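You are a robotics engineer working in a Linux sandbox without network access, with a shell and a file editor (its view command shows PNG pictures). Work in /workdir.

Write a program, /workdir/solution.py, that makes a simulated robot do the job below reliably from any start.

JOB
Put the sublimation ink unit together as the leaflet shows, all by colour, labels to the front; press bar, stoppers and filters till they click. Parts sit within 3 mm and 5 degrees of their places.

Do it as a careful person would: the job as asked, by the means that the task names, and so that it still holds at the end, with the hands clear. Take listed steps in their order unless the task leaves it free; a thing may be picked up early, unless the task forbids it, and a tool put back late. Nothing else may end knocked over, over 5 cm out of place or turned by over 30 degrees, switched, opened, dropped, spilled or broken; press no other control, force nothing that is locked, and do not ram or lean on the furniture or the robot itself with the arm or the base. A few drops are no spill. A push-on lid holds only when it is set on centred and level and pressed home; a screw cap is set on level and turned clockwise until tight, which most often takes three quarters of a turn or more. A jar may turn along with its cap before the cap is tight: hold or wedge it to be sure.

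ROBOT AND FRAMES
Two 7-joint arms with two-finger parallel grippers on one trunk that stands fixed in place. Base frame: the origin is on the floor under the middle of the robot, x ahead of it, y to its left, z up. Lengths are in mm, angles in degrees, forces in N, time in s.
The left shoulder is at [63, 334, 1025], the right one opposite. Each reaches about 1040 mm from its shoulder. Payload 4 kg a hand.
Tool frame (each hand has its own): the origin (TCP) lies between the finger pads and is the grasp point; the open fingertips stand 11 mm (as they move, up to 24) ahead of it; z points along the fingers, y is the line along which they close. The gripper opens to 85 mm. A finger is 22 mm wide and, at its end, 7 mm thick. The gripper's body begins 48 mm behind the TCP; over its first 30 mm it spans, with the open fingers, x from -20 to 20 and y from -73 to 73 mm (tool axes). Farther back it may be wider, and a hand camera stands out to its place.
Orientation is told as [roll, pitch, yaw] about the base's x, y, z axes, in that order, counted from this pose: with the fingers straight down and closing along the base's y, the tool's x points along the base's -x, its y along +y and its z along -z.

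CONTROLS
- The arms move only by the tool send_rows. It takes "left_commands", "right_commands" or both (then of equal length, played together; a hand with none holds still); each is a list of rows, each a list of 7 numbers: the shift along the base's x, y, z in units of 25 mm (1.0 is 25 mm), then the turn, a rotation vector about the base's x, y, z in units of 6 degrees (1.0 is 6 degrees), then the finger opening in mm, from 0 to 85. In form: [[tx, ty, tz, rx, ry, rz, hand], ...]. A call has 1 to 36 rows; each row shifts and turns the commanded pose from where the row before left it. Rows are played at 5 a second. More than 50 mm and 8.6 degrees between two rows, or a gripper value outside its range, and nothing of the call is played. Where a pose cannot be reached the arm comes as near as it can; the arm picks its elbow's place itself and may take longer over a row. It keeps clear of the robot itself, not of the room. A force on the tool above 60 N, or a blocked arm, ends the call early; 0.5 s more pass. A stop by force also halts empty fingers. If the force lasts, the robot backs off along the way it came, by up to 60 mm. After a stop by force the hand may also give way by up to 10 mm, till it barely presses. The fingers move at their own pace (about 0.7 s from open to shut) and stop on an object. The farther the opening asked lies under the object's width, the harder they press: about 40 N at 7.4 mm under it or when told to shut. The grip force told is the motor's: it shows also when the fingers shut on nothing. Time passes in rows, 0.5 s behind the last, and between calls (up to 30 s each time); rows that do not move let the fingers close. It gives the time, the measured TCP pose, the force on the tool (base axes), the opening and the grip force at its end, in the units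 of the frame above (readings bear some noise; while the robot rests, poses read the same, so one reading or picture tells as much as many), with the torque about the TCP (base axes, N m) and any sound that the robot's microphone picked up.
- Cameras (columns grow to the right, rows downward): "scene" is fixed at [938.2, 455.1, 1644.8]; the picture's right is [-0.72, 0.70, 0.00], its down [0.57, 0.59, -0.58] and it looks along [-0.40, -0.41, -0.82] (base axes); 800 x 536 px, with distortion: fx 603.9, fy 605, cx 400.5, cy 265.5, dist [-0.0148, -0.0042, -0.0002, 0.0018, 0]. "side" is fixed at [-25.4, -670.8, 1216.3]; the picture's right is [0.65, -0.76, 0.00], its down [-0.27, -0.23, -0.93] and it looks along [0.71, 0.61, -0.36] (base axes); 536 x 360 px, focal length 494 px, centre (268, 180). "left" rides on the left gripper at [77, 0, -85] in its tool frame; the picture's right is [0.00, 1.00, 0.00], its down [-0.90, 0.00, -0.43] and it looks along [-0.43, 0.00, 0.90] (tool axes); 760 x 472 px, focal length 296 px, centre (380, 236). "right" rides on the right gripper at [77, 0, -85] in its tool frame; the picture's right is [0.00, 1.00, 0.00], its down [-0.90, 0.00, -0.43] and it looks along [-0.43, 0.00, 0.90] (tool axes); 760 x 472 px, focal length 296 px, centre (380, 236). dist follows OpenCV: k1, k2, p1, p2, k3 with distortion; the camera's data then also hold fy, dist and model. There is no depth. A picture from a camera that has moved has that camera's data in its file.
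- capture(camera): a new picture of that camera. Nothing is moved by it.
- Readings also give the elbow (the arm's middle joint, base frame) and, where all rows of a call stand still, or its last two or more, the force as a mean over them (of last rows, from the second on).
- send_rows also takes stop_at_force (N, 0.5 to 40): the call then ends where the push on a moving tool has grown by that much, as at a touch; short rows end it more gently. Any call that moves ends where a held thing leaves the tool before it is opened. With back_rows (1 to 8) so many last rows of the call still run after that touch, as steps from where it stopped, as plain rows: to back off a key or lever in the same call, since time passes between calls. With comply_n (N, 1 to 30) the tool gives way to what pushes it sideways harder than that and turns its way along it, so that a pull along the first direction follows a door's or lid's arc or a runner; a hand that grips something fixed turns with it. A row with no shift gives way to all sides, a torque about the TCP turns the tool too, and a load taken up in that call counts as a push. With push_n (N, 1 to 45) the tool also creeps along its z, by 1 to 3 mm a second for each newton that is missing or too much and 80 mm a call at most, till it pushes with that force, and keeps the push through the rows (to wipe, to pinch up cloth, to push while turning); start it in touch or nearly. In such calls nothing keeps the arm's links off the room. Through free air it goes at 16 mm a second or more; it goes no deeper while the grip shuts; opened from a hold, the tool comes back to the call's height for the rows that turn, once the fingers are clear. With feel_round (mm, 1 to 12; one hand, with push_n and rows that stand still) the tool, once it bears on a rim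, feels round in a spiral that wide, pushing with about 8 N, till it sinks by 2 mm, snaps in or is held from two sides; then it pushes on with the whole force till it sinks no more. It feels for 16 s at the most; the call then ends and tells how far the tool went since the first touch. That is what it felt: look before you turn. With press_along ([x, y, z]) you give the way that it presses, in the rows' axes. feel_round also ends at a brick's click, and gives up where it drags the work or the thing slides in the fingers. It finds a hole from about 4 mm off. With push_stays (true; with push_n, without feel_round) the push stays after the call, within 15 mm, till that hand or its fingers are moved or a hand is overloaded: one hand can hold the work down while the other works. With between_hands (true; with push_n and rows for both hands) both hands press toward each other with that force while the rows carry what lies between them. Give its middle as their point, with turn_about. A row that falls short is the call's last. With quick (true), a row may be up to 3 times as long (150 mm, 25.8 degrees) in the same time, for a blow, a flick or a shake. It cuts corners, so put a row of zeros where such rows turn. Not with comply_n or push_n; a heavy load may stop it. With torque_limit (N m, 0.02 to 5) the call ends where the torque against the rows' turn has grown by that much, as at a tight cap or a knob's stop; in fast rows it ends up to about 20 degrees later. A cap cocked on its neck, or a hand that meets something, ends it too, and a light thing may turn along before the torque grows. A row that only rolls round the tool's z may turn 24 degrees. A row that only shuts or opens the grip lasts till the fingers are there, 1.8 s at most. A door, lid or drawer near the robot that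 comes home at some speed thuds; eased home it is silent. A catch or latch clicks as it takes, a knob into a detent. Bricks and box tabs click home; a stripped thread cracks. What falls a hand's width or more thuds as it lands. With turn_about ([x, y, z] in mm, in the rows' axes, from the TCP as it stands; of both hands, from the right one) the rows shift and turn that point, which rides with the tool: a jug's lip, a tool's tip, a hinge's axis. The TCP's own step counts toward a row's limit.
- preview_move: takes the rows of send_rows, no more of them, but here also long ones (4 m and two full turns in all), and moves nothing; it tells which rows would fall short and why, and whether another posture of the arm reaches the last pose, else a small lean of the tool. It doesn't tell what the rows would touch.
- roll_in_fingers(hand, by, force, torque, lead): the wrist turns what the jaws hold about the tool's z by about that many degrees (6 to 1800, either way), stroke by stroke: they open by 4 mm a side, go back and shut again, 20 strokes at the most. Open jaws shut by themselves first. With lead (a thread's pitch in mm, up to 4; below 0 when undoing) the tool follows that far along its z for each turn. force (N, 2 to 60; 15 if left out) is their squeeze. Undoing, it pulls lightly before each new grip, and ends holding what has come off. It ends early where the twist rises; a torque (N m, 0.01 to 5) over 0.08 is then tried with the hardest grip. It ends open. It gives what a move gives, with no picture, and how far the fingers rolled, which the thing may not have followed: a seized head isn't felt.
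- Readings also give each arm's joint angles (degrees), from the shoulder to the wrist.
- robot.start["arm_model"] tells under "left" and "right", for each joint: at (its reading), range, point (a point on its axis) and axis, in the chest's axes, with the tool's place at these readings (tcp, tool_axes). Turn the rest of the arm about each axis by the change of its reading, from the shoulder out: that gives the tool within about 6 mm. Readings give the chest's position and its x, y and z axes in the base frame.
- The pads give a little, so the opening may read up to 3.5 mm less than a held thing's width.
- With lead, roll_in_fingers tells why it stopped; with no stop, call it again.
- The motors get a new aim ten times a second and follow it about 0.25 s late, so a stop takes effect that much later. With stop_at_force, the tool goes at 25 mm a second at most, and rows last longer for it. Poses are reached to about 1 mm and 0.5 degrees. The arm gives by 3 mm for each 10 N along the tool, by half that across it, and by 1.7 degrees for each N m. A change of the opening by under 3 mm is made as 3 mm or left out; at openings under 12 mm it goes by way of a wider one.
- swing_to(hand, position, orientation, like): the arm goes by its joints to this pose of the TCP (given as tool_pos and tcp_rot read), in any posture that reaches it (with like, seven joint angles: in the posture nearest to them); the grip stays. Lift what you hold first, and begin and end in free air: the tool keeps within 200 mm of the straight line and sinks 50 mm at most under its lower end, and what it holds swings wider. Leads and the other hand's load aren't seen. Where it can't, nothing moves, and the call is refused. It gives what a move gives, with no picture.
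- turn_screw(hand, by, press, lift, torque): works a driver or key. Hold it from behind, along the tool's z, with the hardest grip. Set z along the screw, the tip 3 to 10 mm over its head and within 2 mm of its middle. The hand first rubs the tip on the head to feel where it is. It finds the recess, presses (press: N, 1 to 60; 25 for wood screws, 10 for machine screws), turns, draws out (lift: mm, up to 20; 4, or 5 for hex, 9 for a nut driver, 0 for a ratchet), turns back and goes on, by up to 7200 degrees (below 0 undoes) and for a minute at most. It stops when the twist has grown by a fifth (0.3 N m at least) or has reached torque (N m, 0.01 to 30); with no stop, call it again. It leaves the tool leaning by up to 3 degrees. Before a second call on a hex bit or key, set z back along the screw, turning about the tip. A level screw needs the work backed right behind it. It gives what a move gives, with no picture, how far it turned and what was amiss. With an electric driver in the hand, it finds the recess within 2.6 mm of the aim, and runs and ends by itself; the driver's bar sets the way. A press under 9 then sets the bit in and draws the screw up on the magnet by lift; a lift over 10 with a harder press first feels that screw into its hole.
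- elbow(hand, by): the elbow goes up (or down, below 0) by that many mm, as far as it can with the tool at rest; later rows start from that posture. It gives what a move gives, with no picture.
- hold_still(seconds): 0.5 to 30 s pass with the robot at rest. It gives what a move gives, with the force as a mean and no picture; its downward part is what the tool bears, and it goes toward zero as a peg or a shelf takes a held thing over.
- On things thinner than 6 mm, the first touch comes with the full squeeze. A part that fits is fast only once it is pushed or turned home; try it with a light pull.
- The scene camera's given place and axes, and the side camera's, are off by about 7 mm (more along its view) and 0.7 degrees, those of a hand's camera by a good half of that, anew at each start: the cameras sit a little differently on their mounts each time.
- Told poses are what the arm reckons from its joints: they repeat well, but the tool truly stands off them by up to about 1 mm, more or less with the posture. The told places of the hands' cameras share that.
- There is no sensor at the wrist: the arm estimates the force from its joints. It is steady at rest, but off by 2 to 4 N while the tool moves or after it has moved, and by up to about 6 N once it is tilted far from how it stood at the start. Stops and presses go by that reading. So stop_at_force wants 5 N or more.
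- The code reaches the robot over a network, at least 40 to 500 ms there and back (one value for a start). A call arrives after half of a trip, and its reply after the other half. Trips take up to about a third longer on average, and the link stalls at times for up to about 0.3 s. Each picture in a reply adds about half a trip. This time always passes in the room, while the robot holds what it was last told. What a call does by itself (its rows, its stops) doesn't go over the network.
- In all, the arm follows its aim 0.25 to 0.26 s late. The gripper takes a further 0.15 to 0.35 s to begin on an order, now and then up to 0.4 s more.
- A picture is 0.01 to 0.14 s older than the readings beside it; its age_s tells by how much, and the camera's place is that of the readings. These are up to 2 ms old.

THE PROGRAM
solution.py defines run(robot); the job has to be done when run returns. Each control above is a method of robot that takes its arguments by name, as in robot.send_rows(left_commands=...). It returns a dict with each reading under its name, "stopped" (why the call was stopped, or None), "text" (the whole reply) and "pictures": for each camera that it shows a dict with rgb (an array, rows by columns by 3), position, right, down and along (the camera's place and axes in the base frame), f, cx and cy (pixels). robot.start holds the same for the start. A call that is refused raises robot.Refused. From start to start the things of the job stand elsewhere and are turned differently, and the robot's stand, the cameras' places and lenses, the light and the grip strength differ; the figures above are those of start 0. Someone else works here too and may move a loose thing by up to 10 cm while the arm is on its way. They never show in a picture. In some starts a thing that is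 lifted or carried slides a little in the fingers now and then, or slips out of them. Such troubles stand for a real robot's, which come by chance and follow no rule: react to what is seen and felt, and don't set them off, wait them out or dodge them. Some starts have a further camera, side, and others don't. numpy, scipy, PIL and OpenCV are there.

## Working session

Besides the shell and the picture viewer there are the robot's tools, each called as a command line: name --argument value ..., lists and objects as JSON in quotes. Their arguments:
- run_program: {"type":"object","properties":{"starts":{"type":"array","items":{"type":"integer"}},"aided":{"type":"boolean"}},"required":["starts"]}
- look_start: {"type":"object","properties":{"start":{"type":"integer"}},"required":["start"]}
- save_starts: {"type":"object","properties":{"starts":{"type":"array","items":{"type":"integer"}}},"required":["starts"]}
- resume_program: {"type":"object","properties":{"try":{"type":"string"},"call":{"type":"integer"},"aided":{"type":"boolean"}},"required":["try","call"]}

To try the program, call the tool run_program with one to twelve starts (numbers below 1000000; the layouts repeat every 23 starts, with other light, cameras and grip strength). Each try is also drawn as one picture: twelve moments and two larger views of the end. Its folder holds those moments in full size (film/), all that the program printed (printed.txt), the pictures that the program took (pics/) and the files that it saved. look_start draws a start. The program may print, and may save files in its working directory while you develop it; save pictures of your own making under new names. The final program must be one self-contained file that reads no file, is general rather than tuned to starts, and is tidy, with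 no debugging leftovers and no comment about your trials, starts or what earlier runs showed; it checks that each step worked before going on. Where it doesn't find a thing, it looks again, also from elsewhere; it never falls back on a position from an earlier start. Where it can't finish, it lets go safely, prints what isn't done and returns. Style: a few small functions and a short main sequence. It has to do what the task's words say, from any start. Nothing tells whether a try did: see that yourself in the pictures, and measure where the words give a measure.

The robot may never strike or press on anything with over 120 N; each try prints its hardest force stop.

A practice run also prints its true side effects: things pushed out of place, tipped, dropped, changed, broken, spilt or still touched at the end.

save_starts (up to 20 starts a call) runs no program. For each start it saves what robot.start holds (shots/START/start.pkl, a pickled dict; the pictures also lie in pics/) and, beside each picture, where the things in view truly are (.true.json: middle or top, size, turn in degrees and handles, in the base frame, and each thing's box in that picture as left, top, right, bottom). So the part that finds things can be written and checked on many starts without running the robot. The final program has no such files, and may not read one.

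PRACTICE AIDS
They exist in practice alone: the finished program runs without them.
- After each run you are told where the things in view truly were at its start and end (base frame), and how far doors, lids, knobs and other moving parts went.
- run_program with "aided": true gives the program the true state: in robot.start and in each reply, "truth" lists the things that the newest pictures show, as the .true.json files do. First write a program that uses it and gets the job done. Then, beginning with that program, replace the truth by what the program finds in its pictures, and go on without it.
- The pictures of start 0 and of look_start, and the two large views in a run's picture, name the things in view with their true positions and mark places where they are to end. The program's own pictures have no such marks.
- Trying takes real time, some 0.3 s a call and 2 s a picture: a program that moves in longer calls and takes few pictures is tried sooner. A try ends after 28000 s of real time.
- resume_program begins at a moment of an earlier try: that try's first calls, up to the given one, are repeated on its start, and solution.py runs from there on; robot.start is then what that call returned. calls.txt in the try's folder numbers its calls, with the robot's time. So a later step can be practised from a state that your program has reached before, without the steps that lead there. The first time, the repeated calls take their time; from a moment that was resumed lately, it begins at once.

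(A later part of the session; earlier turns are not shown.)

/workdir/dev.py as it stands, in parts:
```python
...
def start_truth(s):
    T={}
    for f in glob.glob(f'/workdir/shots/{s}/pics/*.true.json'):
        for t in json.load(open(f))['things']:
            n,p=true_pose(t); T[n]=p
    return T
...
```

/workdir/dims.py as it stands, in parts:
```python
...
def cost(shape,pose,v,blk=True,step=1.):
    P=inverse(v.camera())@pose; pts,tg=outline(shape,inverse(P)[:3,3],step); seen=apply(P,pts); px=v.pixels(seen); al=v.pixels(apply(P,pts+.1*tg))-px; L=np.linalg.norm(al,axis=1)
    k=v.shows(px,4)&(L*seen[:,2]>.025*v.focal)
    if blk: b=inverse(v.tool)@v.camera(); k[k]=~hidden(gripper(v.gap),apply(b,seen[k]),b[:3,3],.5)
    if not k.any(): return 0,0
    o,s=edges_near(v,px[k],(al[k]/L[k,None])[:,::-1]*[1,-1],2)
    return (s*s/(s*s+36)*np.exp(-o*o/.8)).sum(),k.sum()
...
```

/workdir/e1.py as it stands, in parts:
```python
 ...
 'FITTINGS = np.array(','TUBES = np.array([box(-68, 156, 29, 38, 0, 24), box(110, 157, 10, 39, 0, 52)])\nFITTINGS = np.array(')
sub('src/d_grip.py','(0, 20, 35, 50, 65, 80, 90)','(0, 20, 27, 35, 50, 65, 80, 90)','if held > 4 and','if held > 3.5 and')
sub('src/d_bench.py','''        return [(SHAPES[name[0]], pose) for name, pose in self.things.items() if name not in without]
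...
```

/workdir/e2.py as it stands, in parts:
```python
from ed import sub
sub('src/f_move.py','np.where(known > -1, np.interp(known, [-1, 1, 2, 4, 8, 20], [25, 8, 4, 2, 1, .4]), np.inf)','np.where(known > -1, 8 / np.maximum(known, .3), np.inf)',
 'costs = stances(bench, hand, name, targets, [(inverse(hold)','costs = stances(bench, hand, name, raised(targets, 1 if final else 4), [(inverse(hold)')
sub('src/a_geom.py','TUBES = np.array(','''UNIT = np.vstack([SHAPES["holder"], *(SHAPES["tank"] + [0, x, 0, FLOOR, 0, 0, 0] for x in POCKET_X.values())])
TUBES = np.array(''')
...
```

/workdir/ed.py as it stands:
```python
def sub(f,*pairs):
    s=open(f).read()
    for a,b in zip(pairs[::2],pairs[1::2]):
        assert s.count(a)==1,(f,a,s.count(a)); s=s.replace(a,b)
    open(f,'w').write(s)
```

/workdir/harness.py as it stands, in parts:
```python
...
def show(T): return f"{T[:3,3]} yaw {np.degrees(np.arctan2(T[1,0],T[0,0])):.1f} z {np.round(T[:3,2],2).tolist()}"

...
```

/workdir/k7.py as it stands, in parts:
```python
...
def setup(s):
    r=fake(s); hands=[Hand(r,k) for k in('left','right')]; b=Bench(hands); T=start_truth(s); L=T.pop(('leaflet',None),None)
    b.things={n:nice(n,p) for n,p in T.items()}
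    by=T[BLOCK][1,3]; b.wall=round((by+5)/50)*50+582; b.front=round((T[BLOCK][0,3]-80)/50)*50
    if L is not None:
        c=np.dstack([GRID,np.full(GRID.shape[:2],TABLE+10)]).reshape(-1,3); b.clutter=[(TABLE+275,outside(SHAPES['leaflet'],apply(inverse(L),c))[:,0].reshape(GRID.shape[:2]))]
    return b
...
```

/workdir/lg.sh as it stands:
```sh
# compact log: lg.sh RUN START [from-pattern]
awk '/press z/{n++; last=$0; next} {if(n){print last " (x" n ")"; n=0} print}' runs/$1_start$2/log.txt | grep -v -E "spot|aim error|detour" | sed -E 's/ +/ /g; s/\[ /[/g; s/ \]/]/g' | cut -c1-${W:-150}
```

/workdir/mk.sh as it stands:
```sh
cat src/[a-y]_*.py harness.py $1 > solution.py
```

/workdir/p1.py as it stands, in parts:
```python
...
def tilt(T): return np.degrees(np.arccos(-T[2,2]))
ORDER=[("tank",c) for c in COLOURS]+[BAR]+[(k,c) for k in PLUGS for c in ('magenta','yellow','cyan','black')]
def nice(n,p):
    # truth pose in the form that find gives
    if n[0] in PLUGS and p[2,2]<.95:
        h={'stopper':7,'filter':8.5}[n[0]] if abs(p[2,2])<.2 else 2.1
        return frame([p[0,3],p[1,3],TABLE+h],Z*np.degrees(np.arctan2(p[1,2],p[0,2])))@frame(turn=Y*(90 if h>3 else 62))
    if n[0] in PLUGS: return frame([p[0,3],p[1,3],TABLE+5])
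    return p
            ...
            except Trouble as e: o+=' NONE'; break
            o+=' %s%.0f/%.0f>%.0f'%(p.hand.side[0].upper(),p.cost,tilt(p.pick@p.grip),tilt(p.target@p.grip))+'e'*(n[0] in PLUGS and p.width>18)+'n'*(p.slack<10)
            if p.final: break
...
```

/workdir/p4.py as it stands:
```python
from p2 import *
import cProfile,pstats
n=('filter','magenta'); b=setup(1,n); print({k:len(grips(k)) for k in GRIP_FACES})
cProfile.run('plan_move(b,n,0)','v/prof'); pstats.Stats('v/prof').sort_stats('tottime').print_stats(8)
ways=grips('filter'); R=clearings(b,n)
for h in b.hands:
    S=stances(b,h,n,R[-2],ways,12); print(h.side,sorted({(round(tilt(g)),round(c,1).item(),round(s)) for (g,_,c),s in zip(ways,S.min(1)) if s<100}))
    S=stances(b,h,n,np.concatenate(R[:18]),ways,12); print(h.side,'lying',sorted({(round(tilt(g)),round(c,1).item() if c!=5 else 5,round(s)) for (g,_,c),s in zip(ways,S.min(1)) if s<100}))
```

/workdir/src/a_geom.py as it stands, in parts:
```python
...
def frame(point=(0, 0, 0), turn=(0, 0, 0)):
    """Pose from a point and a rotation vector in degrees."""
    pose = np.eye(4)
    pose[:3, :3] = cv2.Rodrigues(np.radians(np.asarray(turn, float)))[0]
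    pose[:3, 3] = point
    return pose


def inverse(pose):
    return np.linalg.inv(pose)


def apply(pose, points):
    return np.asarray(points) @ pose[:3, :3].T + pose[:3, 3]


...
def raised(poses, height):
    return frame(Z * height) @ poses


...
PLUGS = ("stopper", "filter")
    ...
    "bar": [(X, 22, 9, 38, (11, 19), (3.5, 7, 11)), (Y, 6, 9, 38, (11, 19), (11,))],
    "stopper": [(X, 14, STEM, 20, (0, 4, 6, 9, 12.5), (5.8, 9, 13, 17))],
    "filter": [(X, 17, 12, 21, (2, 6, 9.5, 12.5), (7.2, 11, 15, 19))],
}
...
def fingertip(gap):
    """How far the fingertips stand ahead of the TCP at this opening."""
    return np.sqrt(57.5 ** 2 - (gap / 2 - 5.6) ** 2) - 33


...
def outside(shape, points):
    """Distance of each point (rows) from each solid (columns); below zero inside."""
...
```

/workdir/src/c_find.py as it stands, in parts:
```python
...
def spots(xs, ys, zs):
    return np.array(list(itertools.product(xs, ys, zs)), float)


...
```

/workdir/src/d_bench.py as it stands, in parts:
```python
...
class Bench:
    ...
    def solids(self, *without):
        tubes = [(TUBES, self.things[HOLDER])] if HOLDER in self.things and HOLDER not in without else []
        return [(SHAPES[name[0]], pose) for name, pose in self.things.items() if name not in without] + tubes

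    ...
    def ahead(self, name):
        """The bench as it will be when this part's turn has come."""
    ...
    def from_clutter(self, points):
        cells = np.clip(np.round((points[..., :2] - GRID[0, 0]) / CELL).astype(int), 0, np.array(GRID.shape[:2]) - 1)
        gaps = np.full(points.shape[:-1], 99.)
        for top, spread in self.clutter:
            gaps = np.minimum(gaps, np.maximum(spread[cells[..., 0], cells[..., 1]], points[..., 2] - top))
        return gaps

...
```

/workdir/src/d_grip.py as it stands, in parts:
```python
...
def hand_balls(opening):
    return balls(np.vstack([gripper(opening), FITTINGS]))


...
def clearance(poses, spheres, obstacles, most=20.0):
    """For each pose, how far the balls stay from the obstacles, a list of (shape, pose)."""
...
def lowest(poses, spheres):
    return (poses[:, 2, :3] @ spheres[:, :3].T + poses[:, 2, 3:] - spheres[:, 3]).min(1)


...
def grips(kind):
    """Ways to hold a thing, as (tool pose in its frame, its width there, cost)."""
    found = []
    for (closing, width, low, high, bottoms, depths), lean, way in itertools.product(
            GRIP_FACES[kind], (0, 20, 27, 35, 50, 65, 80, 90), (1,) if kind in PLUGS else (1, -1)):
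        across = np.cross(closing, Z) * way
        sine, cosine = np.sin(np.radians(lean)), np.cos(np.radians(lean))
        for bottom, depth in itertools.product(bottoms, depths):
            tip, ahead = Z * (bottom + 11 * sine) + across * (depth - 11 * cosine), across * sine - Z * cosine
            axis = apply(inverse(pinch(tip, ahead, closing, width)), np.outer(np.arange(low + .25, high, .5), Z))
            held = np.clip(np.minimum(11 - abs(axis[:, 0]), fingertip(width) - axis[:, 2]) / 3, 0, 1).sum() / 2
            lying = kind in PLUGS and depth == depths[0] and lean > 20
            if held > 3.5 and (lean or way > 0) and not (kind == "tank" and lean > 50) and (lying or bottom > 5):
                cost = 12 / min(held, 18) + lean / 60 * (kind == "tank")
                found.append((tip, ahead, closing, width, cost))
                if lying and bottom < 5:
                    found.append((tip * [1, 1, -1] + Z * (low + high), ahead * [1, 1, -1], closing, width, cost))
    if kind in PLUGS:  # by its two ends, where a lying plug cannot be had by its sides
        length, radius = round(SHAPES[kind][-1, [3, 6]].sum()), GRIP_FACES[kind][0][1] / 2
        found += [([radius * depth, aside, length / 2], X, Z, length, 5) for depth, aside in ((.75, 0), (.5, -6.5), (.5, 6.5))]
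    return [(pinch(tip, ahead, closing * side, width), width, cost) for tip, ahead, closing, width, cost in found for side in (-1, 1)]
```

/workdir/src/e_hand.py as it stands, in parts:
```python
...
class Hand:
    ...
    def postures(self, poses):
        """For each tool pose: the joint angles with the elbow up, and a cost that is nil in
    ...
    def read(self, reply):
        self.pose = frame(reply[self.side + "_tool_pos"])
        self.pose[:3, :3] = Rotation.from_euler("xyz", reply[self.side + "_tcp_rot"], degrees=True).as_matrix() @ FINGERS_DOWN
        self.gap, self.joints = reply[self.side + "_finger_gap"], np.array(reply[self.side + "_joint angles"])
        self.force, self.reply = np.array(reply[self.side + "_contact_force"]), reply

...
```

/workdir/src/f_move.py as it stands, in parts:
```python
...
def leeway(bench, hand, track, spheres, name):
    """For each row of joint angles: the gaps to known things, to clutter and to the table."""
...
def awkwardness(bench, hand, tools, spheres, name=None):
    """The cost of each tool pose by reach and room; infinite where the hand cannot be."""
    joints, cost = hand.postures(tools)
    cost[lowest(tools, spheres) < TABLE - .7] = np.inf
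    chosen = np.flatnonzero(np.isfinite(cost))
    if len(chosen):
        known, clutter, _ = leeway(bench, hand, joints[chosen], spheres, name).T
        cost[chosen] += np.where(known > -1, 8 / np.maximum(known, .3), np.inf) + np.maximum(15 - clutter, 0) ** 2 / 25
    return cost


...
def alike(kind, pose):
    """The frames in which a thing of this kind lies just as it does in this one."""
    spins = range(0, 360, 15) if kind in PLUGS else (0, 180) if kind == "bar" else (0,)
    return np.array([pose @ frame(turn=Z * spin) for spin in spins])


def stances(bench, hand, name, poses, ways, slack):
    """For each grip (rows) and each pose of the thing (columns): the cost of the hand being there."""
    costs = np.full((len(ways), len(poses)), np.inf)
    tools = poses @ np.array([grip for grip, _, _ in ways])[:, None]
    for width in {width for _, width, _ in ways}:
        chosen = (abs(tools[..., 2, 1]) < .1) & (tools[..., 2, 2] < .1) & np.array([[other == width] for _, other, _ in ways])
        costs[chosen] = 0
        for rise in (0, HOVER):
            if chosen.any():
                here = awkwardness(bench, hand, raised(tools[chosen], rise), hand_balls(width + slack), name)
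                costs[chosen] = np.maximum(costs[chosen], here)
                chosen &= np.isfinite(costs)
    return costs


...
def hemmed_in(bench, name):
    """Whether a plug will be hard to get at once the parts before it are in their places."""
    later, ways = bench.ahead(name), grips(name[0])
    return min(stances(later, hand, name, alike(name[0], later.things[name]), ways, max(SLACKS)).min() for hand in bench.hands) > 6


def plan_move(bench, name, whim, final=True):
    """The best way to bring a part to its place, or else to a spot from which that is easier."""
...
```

```bash
cd /workdir; export OMP_NUM_THREADS=1 OPENBLAS_NUM_THREADS=1; cat > k8.py <<'EOF'
__name__='x'
exec(open('k7.py').read())
for s,n in ((18,('filter','yellow')),(21,('stopper','black'))):
    b=setup(s); ways=grips(n[0]); starts=alike(n[0],b.things[n]); names=[k for k in b.things if k!=n]+['tubes']
    for k,(g,w,c) in enumerate(ways):
        if w>18 or k%2: continue
        tools=starts@g; ok=(abs(tools[:,2,1])<.1)&(tools[:,2,2]<-.9)
        tip=apply(g,spots([-11,11],[0],[fingertip(w)]))
        for t in tools[ok]:
          for t in (t,t@frame(turn=Z*180)):
            sp=hand_balls(w+6)
            if lowest(t[None],sp)[0]<TABLE-.7 or tip[:,2].min()<8: continue
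            cl=sorted((round(clearance(t[None],sp,[o])[0],1),str(names[i])) for i,o in enumerate(b.solids(n)))[:2]
            print(s,'lean %.0f bottom %.1f'%(np.degrees(np.arccos(-g[2,2])),tip[:,2].min()),[h.postures(t[None])[1].round(1)[0] for h in b.hands],cl)
EOF
python k8.py
```

```text
18 lean 115 bottom 11.1 [np.float64(0.0), np.float64(0.0)] [(np.float64(-10.5), 'tubes'), (np.float64(1.5), "('holder', None)")]
18 lean 115 bottom 11.1 [np.float64(0.5), np.float64(0.0)] [(np.float64(-10.5), 'tubes'), (np.float64(1.5), "('holder', None)")]
18 lean 100 bottom 9.3 [np.float64(inf), np.float64(0.5)] [(np.float64(-5.7), 'tubes'), (np.float64(9.1), "('holder', None)")]
18 lean 100 bottom 9.3 [np.float64(inf), np.float64(0.5)] [(np.float64(-5.7), 'tubes'), (np.float64(10.8), "('holder', None)")]
18 lean 80 bottom 9.5 [np.float64(inf), np.float64(inf)] [(np.float64(10.2), 'tubes'), (np.float64(13.9), "('holder', None)")]
18 lean 80 bottom 9.5 [np.float64(inf), np.float64(inf)] [(np.float64(10.2), 'tubes'), (np.float64(13.9), "('holder', None)")]
18 lean 80 bottom 12.5 [np.float64(inf), np.float64(inf)] [(np.float64(13.0), 'tubes'), (np.float64(16.8), "('holder', None)")]
18 lean 80 bottom 12.5 [np.float64(inf), np.float64(inf)] [(np.float64(13.0), 'tubes'), (np.float64(16.8), "('holder', None)")]
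18 lean 90 bottom 9.0 [np.float64(inf), np.float64(inf)] [(np.float64(2.3), 'tubes'), (np.float64(13.4), "('holder', None)")]
18 lean 90 bottom 9.0 [np.float64(inf), np.float64(inf)] [(np.float64(2.3), 'tubes'), (np.float64(11.0), "('holder', None)")]
18 lean 90 bottom 9.5 [np.float64(inf), np.float64(inf)] [(np.float64(2.8), 'tubes'), (np.float64(13.8), "('holder', None)")]
18 lean 90 bottom 9.5 [np.float64(inf), np.float64(inf)] [(np.float64(2.8), 'tubes'), (np.float64(10.8), "('holder', None)")]
18 lean 90 bottom 12.5 [np.float64(inf), np.float64(inf)] [(np.float64(5.7), 'tubes'), (np.float64(16.7), "('holder', None)")]
18 lean 90 bottom 12.5 [np.float64(inf), np.float64(inf)] [(np.float64(5.7), 'tubes'), (np.float64(9.7), "('holder', None)")]
21 lean 80 bottom 9.0 [np.float64(inf), np.float64(inf)] [(np.float64(13.1), 'tubes'), (np.float64(19.8), "('holder', None)")]
21 lean 80 bottom 9.0 [np.float64(inf), np.float64(inf)] [(np.float64(13.1), 'tubes'), (np.float64(19.8), "('holder', None)")]
21 lean 80 bottom 12.5 [np.float64(inf), np.float64(inf)] [(np.float64(16.1), 'tubes'), (np.float64(20.0), "('bar', None)")]
21 lean 80 bottom 12.5 [np.float64(inf), np.float64(inf)] [(np.float64(16.1), 'tubes'), (np.float64(20.0), "('bar', None)")]
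21 lean 90 bottom 9.0 [np.float64(inf), np.float64(inf)] [(np.float64(5.3), 'tubes'), (np.float64(19.8), "('holder', None)")]
21 lean 90 bottom 9.0 [np.float64(inf), np.float64(inf)] [(np.float64(5.3), 'tubes'), (np.float64(10.7), "('holder', None)")]
21 lean 90 bottom 12.5 [np.float64(inf), np.float64(inf)] [(np.float64(8.4), 'tubes'), (np.float64(20.0), "('bar', None)")]
21 lean 90 bottom 12.5 [np.float64(inf), np.float64(inf)] [(np.float64(8.4), 'tubes'), (np.float64(13.6), "('holder', None)")]
```

```bash
cd /workdir; export OMP_NUM_THREADS=1 OPENBLAS_NUM_THREADS=1; cat > k9.py <<'EOF'
__name__='x'
exec(open('k7.py').read())
b=setup(1); h=b.hands[1]; print(h.upper,h.fore,h.hand,h.shoulder,h.limits.T)
for tl in (0,5,10,15):
  for z in (785,835):
    o=[]
    for r in range(660,820,15):
        T=frame([63+r,-334,z],-Y*tl); T[:3,:3]=T[:3,:3]@FINGERS_DOWN; j,c=h.postures(T[None]); o.append('%d:%.0f/%.1f'%(r,j[0,3],c[0]))
    print(tl,z,*o)
EOF
python k9.py; grep -h "aim-p" runs/01[4-7]*/moves.txt | python -c "
import sys,re,numpy as np
R=[]
for l in sys.stdin:
    m=re.search(r'aim-p \[(.*?)\].*q \[(.*?)\]',l); d=np.array(m[1].split(),float); q=np.array(m[2].split(','),float)
    R.append((abs(q[3]),np.linalg.norm(d)))
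R=np.array(R)
for a in range(0,60,5):
    s=R[(R[:,0]>=a)&(R[:,0]<a+5),1]
    if len(s): print(a,len(s),np.median(s).round(1),s.max().round(1))
"
```

```text
420.7902176880086 314.35313049432216 309.5998994045019 [  60.1 -329.9 1024.9] [[-175. -126. -175.    2. -175. -117. -175.]
 [ 175.  126.  175.  145.  175.  117.  175.]]
0 785 660:50/inf 675:45/inf 690:38/inf 705:30/inf 720:18/inf 735:0/inf 750:0/inf 765:0/inf 780:0/inf 795:0/inf 810:0/inf
0 835 660:48/inf 675:42/inf 690:34/inf 705:25/inf 720:9/inf 735:0/inf 750:0/inf 765:0/inf 780:0/inf 795:0/inf 810:0/inf
5 785 660:60/inf 675:55/inf 690:49/inf 705:43/inf 720:36/inf 735:28/inf 750:15/inf 765:0/inf 780:0/inf 795:0/inf 810:0/inf
5 835 660:57/inf 675:52/inf 690:47/inf 705:40/inf 720:33/inf 735:23/inf 750:0/inf 765:0/inf 780:0/inf 795:0/inf 810:0/inf
10 785 660:68/inf 675:64/inf 690:59/inf 705:54/inf 720:48/inf 735:42/inf 750:35/inf 765:26/inf 780:11/inf 795:0/inf 810:0/inf
10 835 660:66/inf 675:61/inf 690:57/inf 705:51/inf 720:46/inf 735:39/inf 750:31/inf 765:21/inf 780:0/inf 795:0/inf 810:0/inf
15 785 660:75/inf 675:71/inf 690:67/inf 705:63/inf 720:58/inf 735:53/inf 750:47/inf 765:41/inf 780:33/inf 795:23/inf 810:0/inf
15 835 660:73/inf 675:69/inf 690:65/inf 705:61/inf 720:56/inf 735:50/inf 750:45/inf 765:38/inf 780:30/inf 795:18/inf 810:0/inf
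10 3 0.5 0.6
15 53 0.6 1.4
20 68 0.6 1.4
25 83 0.6 1.4
30 168 0.6 15.8
35 237 0.5 1.3
40 264 0.6 17.2
45 236 0.5 14.8
50 284 0.5 29.8
55 315 0.5 19.9
```

```bash
cd /workdir; export OMP_NUM_THREADS=1 OPENBLAS_NUM_THREADS=1; cat > e4.py <<'EOF'
from ed import sub
sub('src/a_geom.py','(5.8, 9, 13, 17))','(4.2, 5.8, 9, 13, 17))','(7.2, 11, 15, 19))','(5.4, 7.2, 11, 15, 19))')
sub('src/d_grip.py','lying = kind in PLUGS and depth == depths[0] and lean > 20','lying = kind in PLUGS and depth < width / 2 and lean > 20',
 'cost = 12 / min(held, 18) + lean / 60 * (kind == "tank")','cost = 12 / min(held, 18) + lean / 60 * (kind == "tank") + (lying and depth < width / 3)')
sub('src/f_move.py','spins = range(0, 360, 15) if kind in PLUGS','spins = range(0, 360, 10) if kind in PLUGS',
 '(abs(tools[..., 2, 1]) < .1) & (tools[..., 2, 2] < .1)','(abs(tools[..., 2, 1]) < .2) & (tools[..., 2, 2] < .1)',
 '''                costs[chosen] = np.maximum(costs[chosen], here)
                chosen &= np.isfinite(costs)
    return costs
''','''                costs[chosen] = np.maximum(costs[chosen], here)
                chosen &= np.isfinite(costs)
    return costs + 6 * abs(tools[..., 2, 1])
''')
EOF
python e4.py;  (timeout 570 python p1.py "[1,13,16,6]" > v/p1a.txt 2>&1 &) ; timeout 570 python p1.py "[18,21,22,8]" > v/p1b.txt 2>&1; sleep 25; cat v/p1a.txt v/p1b.txt
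```

```text
1 34s early mf 22
13 64s ms R10/14>10 R4/0>90|cs L14/10>10e R4/0>90|mf R13/0>0 L6/70>20|yf R12/25>65 R4/20>20|cf L10/40>40 R5/25>65
16 63s early yf 16|mf L12/0>0 L6/70>20|yf L29/10>80|cf R10/0>90|bf R11/14>80
6 51s ys L13/0>20e R4/0>90|yf R12/10>10 R6/70>20|cf L14/0>20e L4/70>20
18 46s early yf 42|ms R13/20>10e R4/0>90|bf R10/10>10 L5/25>65
21 56s early bs 17|mf R14/14>10 L6/70>20|yf L11/0>0 R6/70>20|cf R12/0>0 R6/25>65
22 49s bs L14/10>20e R4/0>90|mf R11/10>10 L6/70>20|yf R13/0>0 R6/70>20
8 59s early cs 19|bs L9/0>0 R4/0>90|yf R15/14>10 L8/70>20|bf L10/25>25 R5/25>65
```

```bash
cd /workdir; export OMP_NUM_THREADS=1 OPENBLAS_NUM_THREADS=1; cat > k10.py <<'EOF'
__name__='x'
exec(open('k7.py').read())
def detail(b,n,p):
    for nm,pose,sl in(('pick',p.pick,p.slack),('target',p.target,1)):
        t=pose@p.grip; sp=hand_balls(p.width+sl); tt=np.array([t,raised(t,50)]); j,c=p.hand.postures(tt)
        print('  ',nm,p.hand.side,t[:3,3].round(),'tilt %.0f roll %.0f'%(tilt(t),np.degrees(np.arcsin(t[2,1]))),'w',p.width,sl,'strain',c.round(1),'leeway',leeway(b,p.hand,j,sp,n).min(0).round(1),'body %.1f'%(lowest(t[None],sp[sp[:,2]<-25])[0]-TABLE))
b=setup(18); n=('filter','yellow'); p=plan_move(b,n,0,False); print(p.cost); detail(b,n,p)
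b=setup(1); n=('filter','magenta'); p=plan_move(b,n,0,False); print(p.cost); detail(b,n,p)
b=setup(16); n=('filter','yellow'); p=plan_move(b,n,0,False); print(p.cost); detail(b,n,p)
b.things[n]=nice(n,p.target); b=b.ahead(n); b.done=ORDER[:ORDER.index(n)]; p=plan_move(b,n,0); print(p.cost); detail(b,n,p)
b=setup(22); n=('filter','yellow'); b=b.ahead(n); b.done=ORDER[:ORDER.index(n)]; p=plan_move(b,n,0); print(p.cost); detail(b,n,p)
b.things[n]=nice(n,p.target); p=plan_move(b,n,0); print(p.cost); detail(b,n,p)
print(len(grips('filter')),len(grips('stopper')))
EOF
python k10.py
```

```text
42.38056983286375
   pick left [754. -25. 789.] tilt 14 roll 10 w 17 6 strain [0.7 1.5] leeway [-0.9 44.   0.1] body 39.2
   target left [547.  36. 789.] tilt 10 roll 0 w 17 1 strain [0.3 0.2] leeway [20.  44.   3.1] body 46.1
22.387887468472265
   pick right [755. -97. 789.] tilt 14 roll 10 w 17 12 strain [0. 0.] leeway [3.2 3.5 0.1] body 39.1
   target right [ 567. -224.  789.] tilt 10 roll -0 w 17 1 strain [0. 0.] leeway [20.  12.3  3.1] body 46.1
16.06166173086648
   pick left [754.  25. 789.] tilt 10 roll 0 w 17 12 strain [0.1 0.3] leeway [ 3.8 44.   3.8] body 46.6
   target left [561. 340. 789.] tilt 14 roll 10 w 17 1 strain [1.2 1.3] leeway [ 5.  44.   0.4] body 39.5
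28.948315271640023
   pick left [549. 344. 787.] tilt 10 roll -0 w 17 12 strain [0. 0.] leeway [20.  44.   1.9] body 44.8
   target left [695.  35. 876.] tilt 80 roll 0 w 17 1 strain [0. 0.] leeway [-0.8 44.  28.1] body 28.3
12.817362217854392
   pick right [ 645. -132.  786.] tilt 0 roll 0 w 17 12 strain [0. 0.] leeway [ 4.3 44.   1.9] body 44.9
   target right [575. 130. 786.] tilt 0 roll 0 w 17 1 strain [0. 0.] leeway [20.  44.   1.3] body 44.3
6.432646569357894
   pick right [559. 130. 782.] tilt 70 roll -0 w 17 12 strain [0. 0.] leeway [20.  44.   0.8] body 0.5
   target right [707.  36. 884.] tilt 20 roll 0 w 17 1 strain [0.2 1.2] leeway [ 2.6 44.  97.6] body 138.9
242 260
```

```bash
cd /workdir; export OMP_NUM_THREADS=1 OPENBLAS_NUM_THREADS=1; cat > e5.py <<'EOF'
from ed import sub
sub('src/f_move.py','''    cost[lowest(tools, spheres) < TABLE - .7] = np.inf
''','''    cost[(lowest(tools, spheres) < TABLE - .7) | (lowest(tools, spheres[spheres[:, 2] < -40]) < TABLE + 5)] = np.inf
''')
EOF
python e5.py; cat > k11.py <<'EOF'
exec(open('k10.py').read().split('b=setup(18)')[0])
import dev
r0=dev.route
def rt(*a,**k):
    o=r0(*a,**k); print('route',o is not None,end='; '); return o
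dev.route=rt
o0=dev.options
def op(*a):
    o=o0(*a); print('options',a[-1],len(o),np.sort([p.cost for p in o])[:5].round(1)); return o
dev.options=op
b=setup(16); n=('filter','yellow'); p=plan_move(b,n,0,False); print(p.cost); detail(b,n,p)
b.things[n]=nice(n,p.target); b=b.ahead(n); b.done=ORDER[:ORDER.index(n)]
for k in range(3):
    p=plan_move(b,n,0); print(p.cost); detail(b,n,p); b.things[n]=nice(n,p.target)
    if p.final: break
print(show(b.things[BLOCK]))
EOF
python k11.py
```

```text
options False 32 [19.  19.  19.2 19.2 19.7]
route True; 19.0252213310659
   pick left [754.  25. 789.] tilt 10 roll 0 w 17 12 strain [0.1 0.3] leeway [ 3.8 44.   3.8] body 46.6
   target left [583.  32. 789.] tilt 10 roll 0 w 17 1 strain [0. 0.] leeway [20.  44.   3.2] body 46.1
options True 66 [28.9 29.1 29.4 29.4 29.7]
options False 716 [11.3 11.3 11.6 11.6 11.6]
route True; 11.33593494788604
   pick left [574.  27. 788.] tilt 25 roll 0 w 17 12 strain [0. 0.] leeway [20.  44.   1.7] body 41.9
   target left [ 601. -106.  794.] tilt 65 roll 0 w 17 1 strain [0. 0.] leeway [ 1.7 44.  13.7] body 21.2
options True 1020 [4.5 4.5 4.6 4.6 4.6]
route True; 4.53202062627147
   pick left [ 601. -126.  804.] tilt 20 roll 0 w 17 12 strain [0.  0.1] leeway [ 6.2 43.6 18.2] body 59.4
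   target left [707.  49. 887.] tilt 20 roll 0 w 17 1 strain [0. 0.] leeway [  6.   44.  100.5] body 141.9
[ 580. -105.  760.] yaw -90.0 z [0.0, 0.0, 1.0]
```

```bash
cd /workdir; export OMP_NUM_THREADS=1 OPENBLAS_NUM_THREADS=1; cat > k12.py <<'EOF'
from dev import *
P=[]
for s in range(23):
    T=start_truth(s)
    for n,p in T.items():
        if n[0] in PLUGS and p[2,2]<.95:
            c=apply(p,Z*12); d=min(outside(SHAPES[m[0]],apply(inverse(q),c[None]))[0].min() for m,q in T.items() if m!=n)
            P.append([*c[:2],d])
P=np.array(P); print(len(P),np.percentile(P,[0,5,25,50,75,95,100],axis=0).round())
EOF
python k12.py; cat > p3.py <<'EOF'
exec(open('k10.py').read().split('b=setup(18)')[0])
rng=np.random.default_rng(int(sys.argv[1])); t0=time.time(); N=0
while time.time()-t0<int(sys.argv[2]):
    s=rng.integers(23); b=setup(s); n=ORDER[5+rng.integers(8)]
    while 1:
        c=np.array([rng.uniform(500,760),rng.uniform(-230,360),TABLE+8])
        if min(outside(sh,apply(inverse(q),c[None]))[0].min() for sh,q in b.solids(n))>21 and b.from_clutter(c[None])[0]>25: break
    yaw=rng.uniform(0,360); b.things[n]=frame([*c[:2],TABLE+{'stopper':7,'filter':8.5}[n[0]]],Z*yaw)@frame(turn=Y*90)@frame(-Z*12)
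    o=f'{s} {n[1][0]}{n[0][0]} {c[:2].round()} {yaw:.0f}:'; bad=False; N+=1
    try:
        if hemmed_in(b,n): p=plan_move(b,n,0,False); b.things[n]=nice(n,p.target); o+=' early %.0f'%p.cost; bad|=p.cost>24
        b=b.ahead(n); b.done=ORDER[:ORDER.index(n)]
        for k in range(5):
            p=plan_move(b,n,0); o+=' %s%.0f/%.0f>%.0f'%(p.hand.side[0].upper(),p.cost,tilt(p.pick@p.grip),tilt(p.target@p.grip)); bad|=p.cost>24 or k>2
            if p.final: break
            b.things[n]=nice(n,p.target)
    except Trouble: o+=' NONE'; bad=True
    if bad: print(o,flush=True)
print(N,'trials')
EOF
(python p3.py 1 500 > v/p1a.txt 2>&1 &) ; python p3.py 2 500 > v/p1b.txt 2>&1; sleep 25; cat v/p1a.txt v/p1b.txt
```

```text
145 [[ 457. -243.   19.]
 [ 468. -175.   23.]
 [ 518. -132.   29.]
 [ 625.  -71.   34.]
 [ 703.  -17.   41.]
 [ 751.  169.   59.]
 [ 776.  343.   84.]]
0 yf [747. -97.] 59: early 32 L11/63>27 L4/0>0
93 trials
66 trials
```

```bash
cd /workdir; export OMP_NUM_THREADS=1 OPENBLAS_NUM_THREADS=1; sh mk.sh; python -c "import solution"; sed -e 's/rng.uniform(500,760),rng.uniform(-230,360)/rng.uniform(457,776),rng.uniform(-240,345)/' -e 's/if min(outside(sh,apply(inverse(q),c\[None\]))\[0\].min() for sh,q in b.solids(n))>21/if 36>min(outside(sh,apply(inverse(q),c[None]))[0].min() for sh,q in b.solids(n))>20/' p3.py > p4.py; (nohup python p4.py 3 1500 > v/p1a.txt 2>&1 &)
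```

```text
(no output)
```

run_program --starts '[69,70,72,87]' --aided true

```text
start 69: the program ran to its end; ended at 847 s after 496 calls; force stops 0; side effects: none; picture: runs/018_start69/film.png
truly, at the start (base frame, mm): ink tank holder middle [696.0, 151.0, 808.0], turned -88.0 degrees; cyan ink tank middle [592.0, 320.0, 804.0], turned -112.0 degrees; magenta ink tank middle [787.0, 259.0, 804.0], turned 152.0 degrees; yellow ink tank middle [679.0, 344.0, 804.0], turned -78.0 degrees; black ink tank middle [621.0, 433.0, 804.0], turned 3.0 degrees; retaining bar middle [530.0, 231.0, 766.0], turned 89.0 degrees; cyan fill stopper middle [516.0, -41.0, 767.0], turned -27.0 degrees; magenta fill stopper middle [707.0, -65.0, 767.0], turned -127.0 degrees; yellow fill stopper middle [621.0, 145.0, 767.0], turned -179.0 degrees; black fill stopper middle [729.0, -25.0, 767.0], turned 136.0 degrees; cyan air filter middle [658.0, -50.0, 768.0], turned 55.0 degrees; magenta air filter middle [566.0, 171.0, 768.0], turned -153.0 degrees; yellow air filter middle [605.0, 105.0, 768.0], turned 8.0 degrees; black air filter middle [506.0, 93.0, 768.0], turned 27.0 degrees; plug block middle [580.0, -5.0, 766.0], turned -90.0 degrees; leaflet middle [693.0, -335.0, 893.0], turned -104.0 degrees
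truly, at the end (base frame, mm): ink tank holder middle [696.0, 151.0, 808.0], turned -88.0 degrees; cyan ink tank middle [691.0, 246.0, 811.0], turned -87.0 degrees; magenta ink tank middle [693.0, 204.0, 811.0], turned -88.0 degrees; yellow ink tank middle [695.0, 163.0, 811.0], turned -88.0 degrees; black ink tank middle [696.0, 120.0, 811.0], turned -88.0 degrees; retaining bar middle [785.0, 188.0, 766.0], turned 95.0 degrees; cyan fill stopper middle [516.0, -41.0, 767.0], turned -27.0 degrees; magenta fill stopper middle [707.0, -65.0, 767.0], turned -127.0 degrees; yellow fill stopper middle [621.0, 145.0, 767.0], turned -179.0 degrees; black fill stopper middle [729.0, -25.0, 767.0], turned 136.0 degrees; cyan air filter middle [658.0, -50.0, 768.0], turned 55.0 degrees; magenta air filter middle [566.0, 171.0, 768.0], turned -153.0 degrees; yellow air filter middle [605.0, 105.0, 768.0], turned 8.0 degrees; black air filter middle [506.0, 93.0, 768.0], turned 27.0 degrees
truly, parts that move: sticky roll turns from 0 (shut) to 360 (open) degrees: 0 at the start, 0 to 0 on the way, 0 at the end
bar: it is not in its place
bar: no way to take it to its place was found
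bar: no way to take it to its place was found
bar: no way to take it to its place was found
bar: no way to take it to its place was found
Not done: bar, magenta stopper, yellow stopper, cyan stopper, black stopper, magenta filter, yellow filter, cyan filter, black filter

start 70: the program ran to its end; ended at 1387 s after 788 calls; force stops 0; side effects: none; picture: runs/018_start70/film.png
truly, at the start (base frame, mm): ink tank holder middle [691.0, 38.0, 808.0], turned -90.0 degrees; cyan ink tank middle [585.0, 225.0, 804.0], turned -86.0 degrees; magenta ink tank middle [738.0, 364.0, 804.0], turned -138.0 degrees; yellow ink tank middle [742.0, 257.0, 804.0], turned -81.0 degrees; black ink tank middle [595.0, 327.0, 804.0], turned 96.0 degrees; retaining bar middle [575.0, 108.0, 779.0], turned -62.0 degrees; cyan fill stopper middle [715.0, -152.0, 767.0], turned -28.0 degrees; magenta fill stopper middle [579.0, -20.0, 775.0], turned -89.0 degrees; yellow fill stopper middle [532.0, -167.0, 767.0], turned 11.0 degrees; black fill stopper middle [673.0, -150.0, 767.0], turned 40.0 degrees; cyan air filter middle [519.0, -68.0, 768.0], turned 50.0 degrees; magenta air filter middle [752.0, -84.0, 768.0], turned 117.0 degrees; yellow air filter middle [521.0, -17.0, 768.0], turned -72.0 degrees; black air filter middle [623.0, -103.0, 780.0], turned -89.0 degrees; plug block middle [601.0, -83.0, 766.0], turned -89.0 degrees; leaflet middle [693.0, -435.0, 893.0], turned -104.0 degrees
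truly, at the end (base frame, mm): ink tank holder middle [691.0, 38.0, 808.0], turned -90.0 degrees; cyan ink tank middle [691.0, 134.0, 811.0], turned -90.0 degrees; magenta ink tank middle [691.0, 90.0, 811.0], turned -90.0 degrees; yellow ink tank middle [690.0, 49.0, 811.0], turned -90.0 degrees; black ink tank middle [690.0, 7.0, 811.0], turned -90.0 degrees; retaining bar middle [690.0, 70.0, 866.0], turned -90.0 degrees; cyan fill stopper middle [675.0, 134.0, 858.0], turned 172.0 degrees; magenta fill stopper middle [675.0, 90.0, 858.0], turned -110.0 degrees; yellow fill stopper middle [674.0, 49.0, 858.0], turned -171.0 degrees; black fill stopper middle [693.0, -79.0, 807.0], turned 113.0 degrees; cyan air filter middle [519.0, -68.0, 768.0], turned 50.0 degrees; magenta air filter middle [572.0, -237.0, 768.0], turned -140.0 degrees; yellow air filter middle [521.0, -17.0, 768.0], turned -72.0 degrees; black air filter middle [623.0, -103.0, 780.0], turned -89.0 degrees; window sash middle [342.0, 593.0, 1545.0], turned to 0.0 degrees (shut 0.0, open 80.0)
truly, parts that move: window sash turns from 0 (shut) to 80 (open) degrees: 0 at the start, 0 to 0 on the way, 0 at the end; sticky roll turns from 0 (shut) to 360 (open) degrees: 0 at the start, 0 to 0 on the way, 0 at the end
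black stopper: the black stopper is not where it was
black stopper: the black stopper was not found
black stopper: it slipped out of the fingers
black stopper: the black stopper was not found
black stopper: the black stopper was not found
Not done: black stopper, magenta filter, yellow filter, cyan filter, black filter

start 72: the program ran to its end; ended at 1862 s after 1032 calls; force stops 0; side effects: none; picture: runs/018_start72/film.png
truly, at the start (base frame, mm): ink tank holder middle [783.0, 89.0, 808.0], turned 91.0 degrees; cyan ink tank middle [584.0, 73.0, 804.0], turned 52.0 degrees; magenta ink tank middle [605.0, 437.0, 804.0], turned 119.0 degrees; yellow ink tank middle [698.0, 245.0, 804.0], turned -76.0 degrees; black ink tank middle [806.0, 339.0, 804.0], turned 24.0 degrees; retaining bar middle [568.0, 251.0, 766.0], turned -89.0 degrees; cyan fill stopper middle [724.0, -78.0, 767.0], turned -75.0 degrees; magenta fill stopper middle [645.0, 222.0, 767.0], turned 76.0 degrees; yellow fill stopper middle [691.0, 177.0, 767.0], turned -19.0 degrees; black fill stopper middle [670.0, 130.0, 767.0], turned -91.0 degrees; cyan air filter middle [562.0, -56.0, 768.0], turned 172.0 degrees; magenta air filter middle [704.0, -7.0, 768.0], turned 161.0 degrees; yellow air filter middle [697.0, 80.0, 768.0], turned -111.0 degrees; black air filter middle [627.0, 168.0, 768.0], turned -167.0 degrees; plug block middle [630.0, -55.0, 766.0], turned -90.0 degrees; leaflet middle [743.0, -385.0, 893.0], turned -104.0 degrees
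truly, at the end (base frame, mm): ink tank holder middle [783.0, 89.0, 808.0], turned 91.0 degrees; cyan ink tank middle [786.0, -6.0, 811.0], turned 91.0 degrees; magenta ink tank middle [786.0, 35.0, 811.0], turned 91.0 degrees; yellow ink tank middle [784.0, 77.0, 811.0], turned 91.0 degrees; black ink tank middle [785.0, 120.0, 811.0], turned 91.0 degrees; retaining bar middle [785.0, 57.0, 866.0], turned 91.0 degrees; cyan fill stopper middle [802.0, -6.0, 858.0], turned -170.0 degrees; magenta fill stopper middle [802.0, 36.0, 858.0], turned -78.0 degrees; yellow fill stopper middle [800.0, 78.0, 858.0], turned 95.0 degrees; black fill stopper middle [801.0, 120.0, 858.0], turned -151.0 degrees; cyan air filter middle [770.0, -7.0, 863.0], turned -178.0 degrees; magenta air filter middle [770.0, 35.0, 863.0], turned 138.0 degrees; yellow air filter middle [768.0, 77.0, 863.0], turned -156.0 degrees; black air filter middle [769.0, 120.0, 863.0], turned -59.0 degrees
truly, parts that move: sticky roll turns from 0 (shut) to 360 (open) degrees: 0 at the start, 0 to 0 on the way, 0 at the end
magenta tank: no way to take it to its place was found
magenta stopper: the arm fell short
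magenta stopper: the arm fell short
magenta filter: there is no free way
black filter: the black filter is not where it was
The unit is assembled.

start 87: the program ran to its end; ended at 2264 s after 1412 calls; force stops 0; side effects: none; picture: runs/018_start87/film.png
truly, at the start (base frame, mm): ink tank holder middle [691.0, 38.0, 808.0], turned -90.0 degrees; cyan ink tank middle [553.0, 244.0, 804.0], turned -88.0 degrees; magenta ink tank middle [649.0, 402.0, 804.0], turned -108.0 degrees; yellow ink tank middle [695.0, 235.0, 804.0], turned -84.0 degrees; black ink tank middle [782.0, 172.0, 804.0], turned -37.0 degrees; retaining bar middle [575.0, 108.0, 779.0], turned -62.0 degrees; cyan fill stopper middle [518.0, -151.0, 767.0], turned 89.0 degrees; magenta fill stopper middle [702.0, -181.0, 767.0], turned 9.0 degrees; yellow fill stopper middle [745.0, -148.0, 767.0], turned 124.0 degrees; black fill stopper middle [512.0, -14.0, 767.0], turned 24.0 degrees; cyan air filter middle [609.0, -72.0, 780.0], turned -95.0 degrees; magenta air filter middle [602.0, -156.0, 780.0], turned -95.0 degrees; yellow air filter middle [752.0, -28.0, 768.0], turned 163.0 degrees; black air filter middle [660.0, -151.0, 768.0], turned 119.0 degrees; plug block middle [586.0, -91.0, 766.0], turned -95.0 degrees; leaflet middle [693.0, -435.0, 893.0], turned -104.0 degrees
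truly, at the end (base frame, mm): ink tank holder middle [691.0, 38.0, 808.0], turned -90.0 degrees; cyan ink tank middle [691.0, 132.0, 811.0], turned -90.0 degrees; magenta ink tank middle [691.0, 91.0, 811.0], turned -90.0 degrees; yellow ink tank middle [691.0, 48.0, 811.0], turned -90.0 degrees; black ink tank middle [690.0, 6.0, 811.0], turned -90.0 degrees; retaining bar middle [690.0, 70.0, 866.0], turned -90.0 degrees; cyan fill stopper middle [675.0, 132.0, 858.0], turned -165.0 degrees; magenta fill stopper middle [675.0, 91.0, 858.0], turned 150.0 degrees; yellow fill stopper middle [675.0, 48.0, 858.0], turned 159.0 degrees; black fill stopper middle [674.0, 6.0, 858.0], turned -152.0 degrees; cyan air filter middle [707.0, 132.0, 863.0], turned -27.0 degrees; magenta air filter middle [707.0, 91.0, 863.0], turned 33.0 degrees; yellow air filter middle [707.0, 48.0, 863.0], turned -108.0 degrees; black air filter middle [706.0, 6.0, 863.0], turned -167.0 degrees; window sash middle [342.0, 593.0, 1545.0], turned to 0.0 degrees (shut 0.0, open 80.0)
truly, parts that move: window sash turns from 0 (shut) to 80 (open) degrees: 0 at the start, 0 to 0 on the way, 0 at the end; sticky roll turns from 0 (shut) to 360 (open) degrees: 0 at the start, 0 to 0 on the way, 0 at the end
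yellow filter: no way to take it to its place was found
yellow filter: no way to take it to its place was found
black tank: the holder is not where it was
black tank: the holder is not where it was
black tank: the holder is not where it was
black tank: the holder is not where it was
yellow stopper: there is no free way
magenta filter: there is no free way
The unit is assembled.
```

```bash
cd /workdir; cat v/p1a.txt; W=170 sh lg.sh 018 69 | sed -n '/^bar plan/,$p' | head -40
```

```text
11 yf [ 770. -108.] 354: early 59 R11/63>27 L5/20>20
22 cs [751. -44.] 90: early 27 R4/0>90
209 trials
bar plan left cost 2.7 22 12 lean 90 tilt 90 final t 409
 w47 sighting bar | 0.77 err [-0.5 -0.1 -0.8] 0.1 moved [0.4 0. -0.6] 0.0
 w48 hold bar | 0.22 err [-15.5 -1.2 -4.3] 57.7 moved [-1.1 -1. 0.8] 1.7
 w48 sighting holder | 0.65 err [-2.8 0.4 -1.2] 0.3 moved [-1.3 -0.4 -1.2] 0.0
 w49 hold bar | 0.21 err [-16.9 -0.9 0.] 57.6 moved [-0.9 1.2 4.5] 3.5
 w49 sighting holder | 0.62 err [-2.3 0.5 -1.4] 0.2 moved [0.5 0.1 -1.4] 0.2
 sunk to 1.1 [0.1 -1.5 4.4]
 press z -4.7 aim -4.6 [1.1 -2. 1.4] None (x1)
 w50 sighting bar | 0.15 err [-95.9 2.8 100.9] 99.0 moved [-3.5 7.3 0.9] 0.2
 w53 sighting bar | -0.04 err [-95.8 -3.4 96.7] 99.0 moved [-3.4 1.1 -3.3] 0.6
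 w53 sighting bar | -0.12 err [-97.2 -8.6 107.6] 99.1 moved [-4.8 -4.1 7.6] 8.8
 w53 sighting bar | -0.03 err [-77.9 -11. 98.9] 99.0 moved [14.5 -6.4 -1.1] 1.1
TROUBLE bar it is not in its place
 w56 inspect bar | 0.82 err [-1.3 0.1 -0.2] 0.6 | 0.60 (19 99) | 0.59 (19 99)
TROUBLE bar no way to take it to its place was found
 w75 inspect bar | 0.83 err [-1.2 0.4 -0.2] 0.6 | 0.64 (20 99) | 0.64 (20 99)
TROUBLE bar no way to take it to its place was found
 w78 inspect bar | 0.82 err [-1. 0.2 -0.2] 0.6 | 0.60 (20 99) | 0.60 (20 99)
TROUBLE bar no way to take it to its place was found
 w97 inspect bar | 0.83 err [-1.1 0.1 -0.2] 0.6 | 0.61 (20 99) | 0.61 (20 99)
TROUBLE bar no way to take it to its place was found
```

```bash
cd /workdir; W=170 sh lg.sh 018 70 | sed -n '/inspect black stopper/,$p' | head -40
```

```text
 w74 inspect black stopper | 0.20 err [-4.8 -4.9 0.] 180.0 | 0.17 (2 9) | 0.14 (4 105)
 w75 inspect black stopper | 0.21 err [-165.1 603.3 7.9] 90.0 | 0.18 (634 127) | 0.11 (510 135)
black stopper plan left cost 4.8 14 12 lean 35 tilt 35 final t 865
 w76 sighting black stopper | 0.10 err [-164.4 598.2 6.8] 90.0 moved [0.7 -5.1 -1.1] 0.0
TROUBLE black stopper the black stopper is not where it was
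 w77 inspect black stopper | 0.20 err [-164.3 599.8 7.9] 90.0 | 0.14 (633 48) | 0.13 (631 131)
 w78 inspect black stopper | 0.15 err [-163.7 607.5 12.] 48.6 | 0.14 (580 40) | 0.14 (600 90)
TROUBLE black stopper the black stopper was not found
 w97 inspect black stopper | 0.12 err [-189.4 325.1 12.] 117.6 | 0.11 (377 90) | 0.11 (564 90)
 w100 inspect black stopper | 0.19 err [-383.4 90.6 7.9] 90.0 | 0.16 (400 90) | 0.09 (357 146)
 w103 inspect black stopper | 0.30 err [0.4 -0. 0.] 5.8 | 0.20 (4 103) | 0.14 (3 142)
black stopper plan right cost 7.9 14 12 lean 90 tilt 90 final t 1098
 w104 sighting black stopper | 0.38 err [-0.4 -0.3 -0.2] 4.0 moved [-0.8 -0.3 -0.2] 1.8
TROUBLE black stopper it slipped out of the fingers
 w107 inspect black stopper | 0.10 err [-40.6 20.9 -32.1] 90.0 | 0.08 (188 57) | 0.08 (56 66)
 w110 inspect black stopper | 0.11 err [-131.9 -15.5 -32.1] 90.0 | 0.08 (78 66) | 0.06 (142 90)
TROUBLE black stopper the black stopper was not found
 w129 inspect black stopper | 0.18 err [-240.1 328.3 -28.] 33.5 | 0.18 (404 148) | 0.18 (392 151)
 w132 inspect black stopper | 0.10 err [-219.8 -208.5 -32.1] 90.0 | 0.08 (300 90) | 0.07 (311 64)
 w133 inspect black stopper | 0.18 err [-182.3 528.9 -32.1] 90.0 | 0.17 (556 157) | 0.14 (563 13)
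TROUBLE black stopper the black stopper was not found
```

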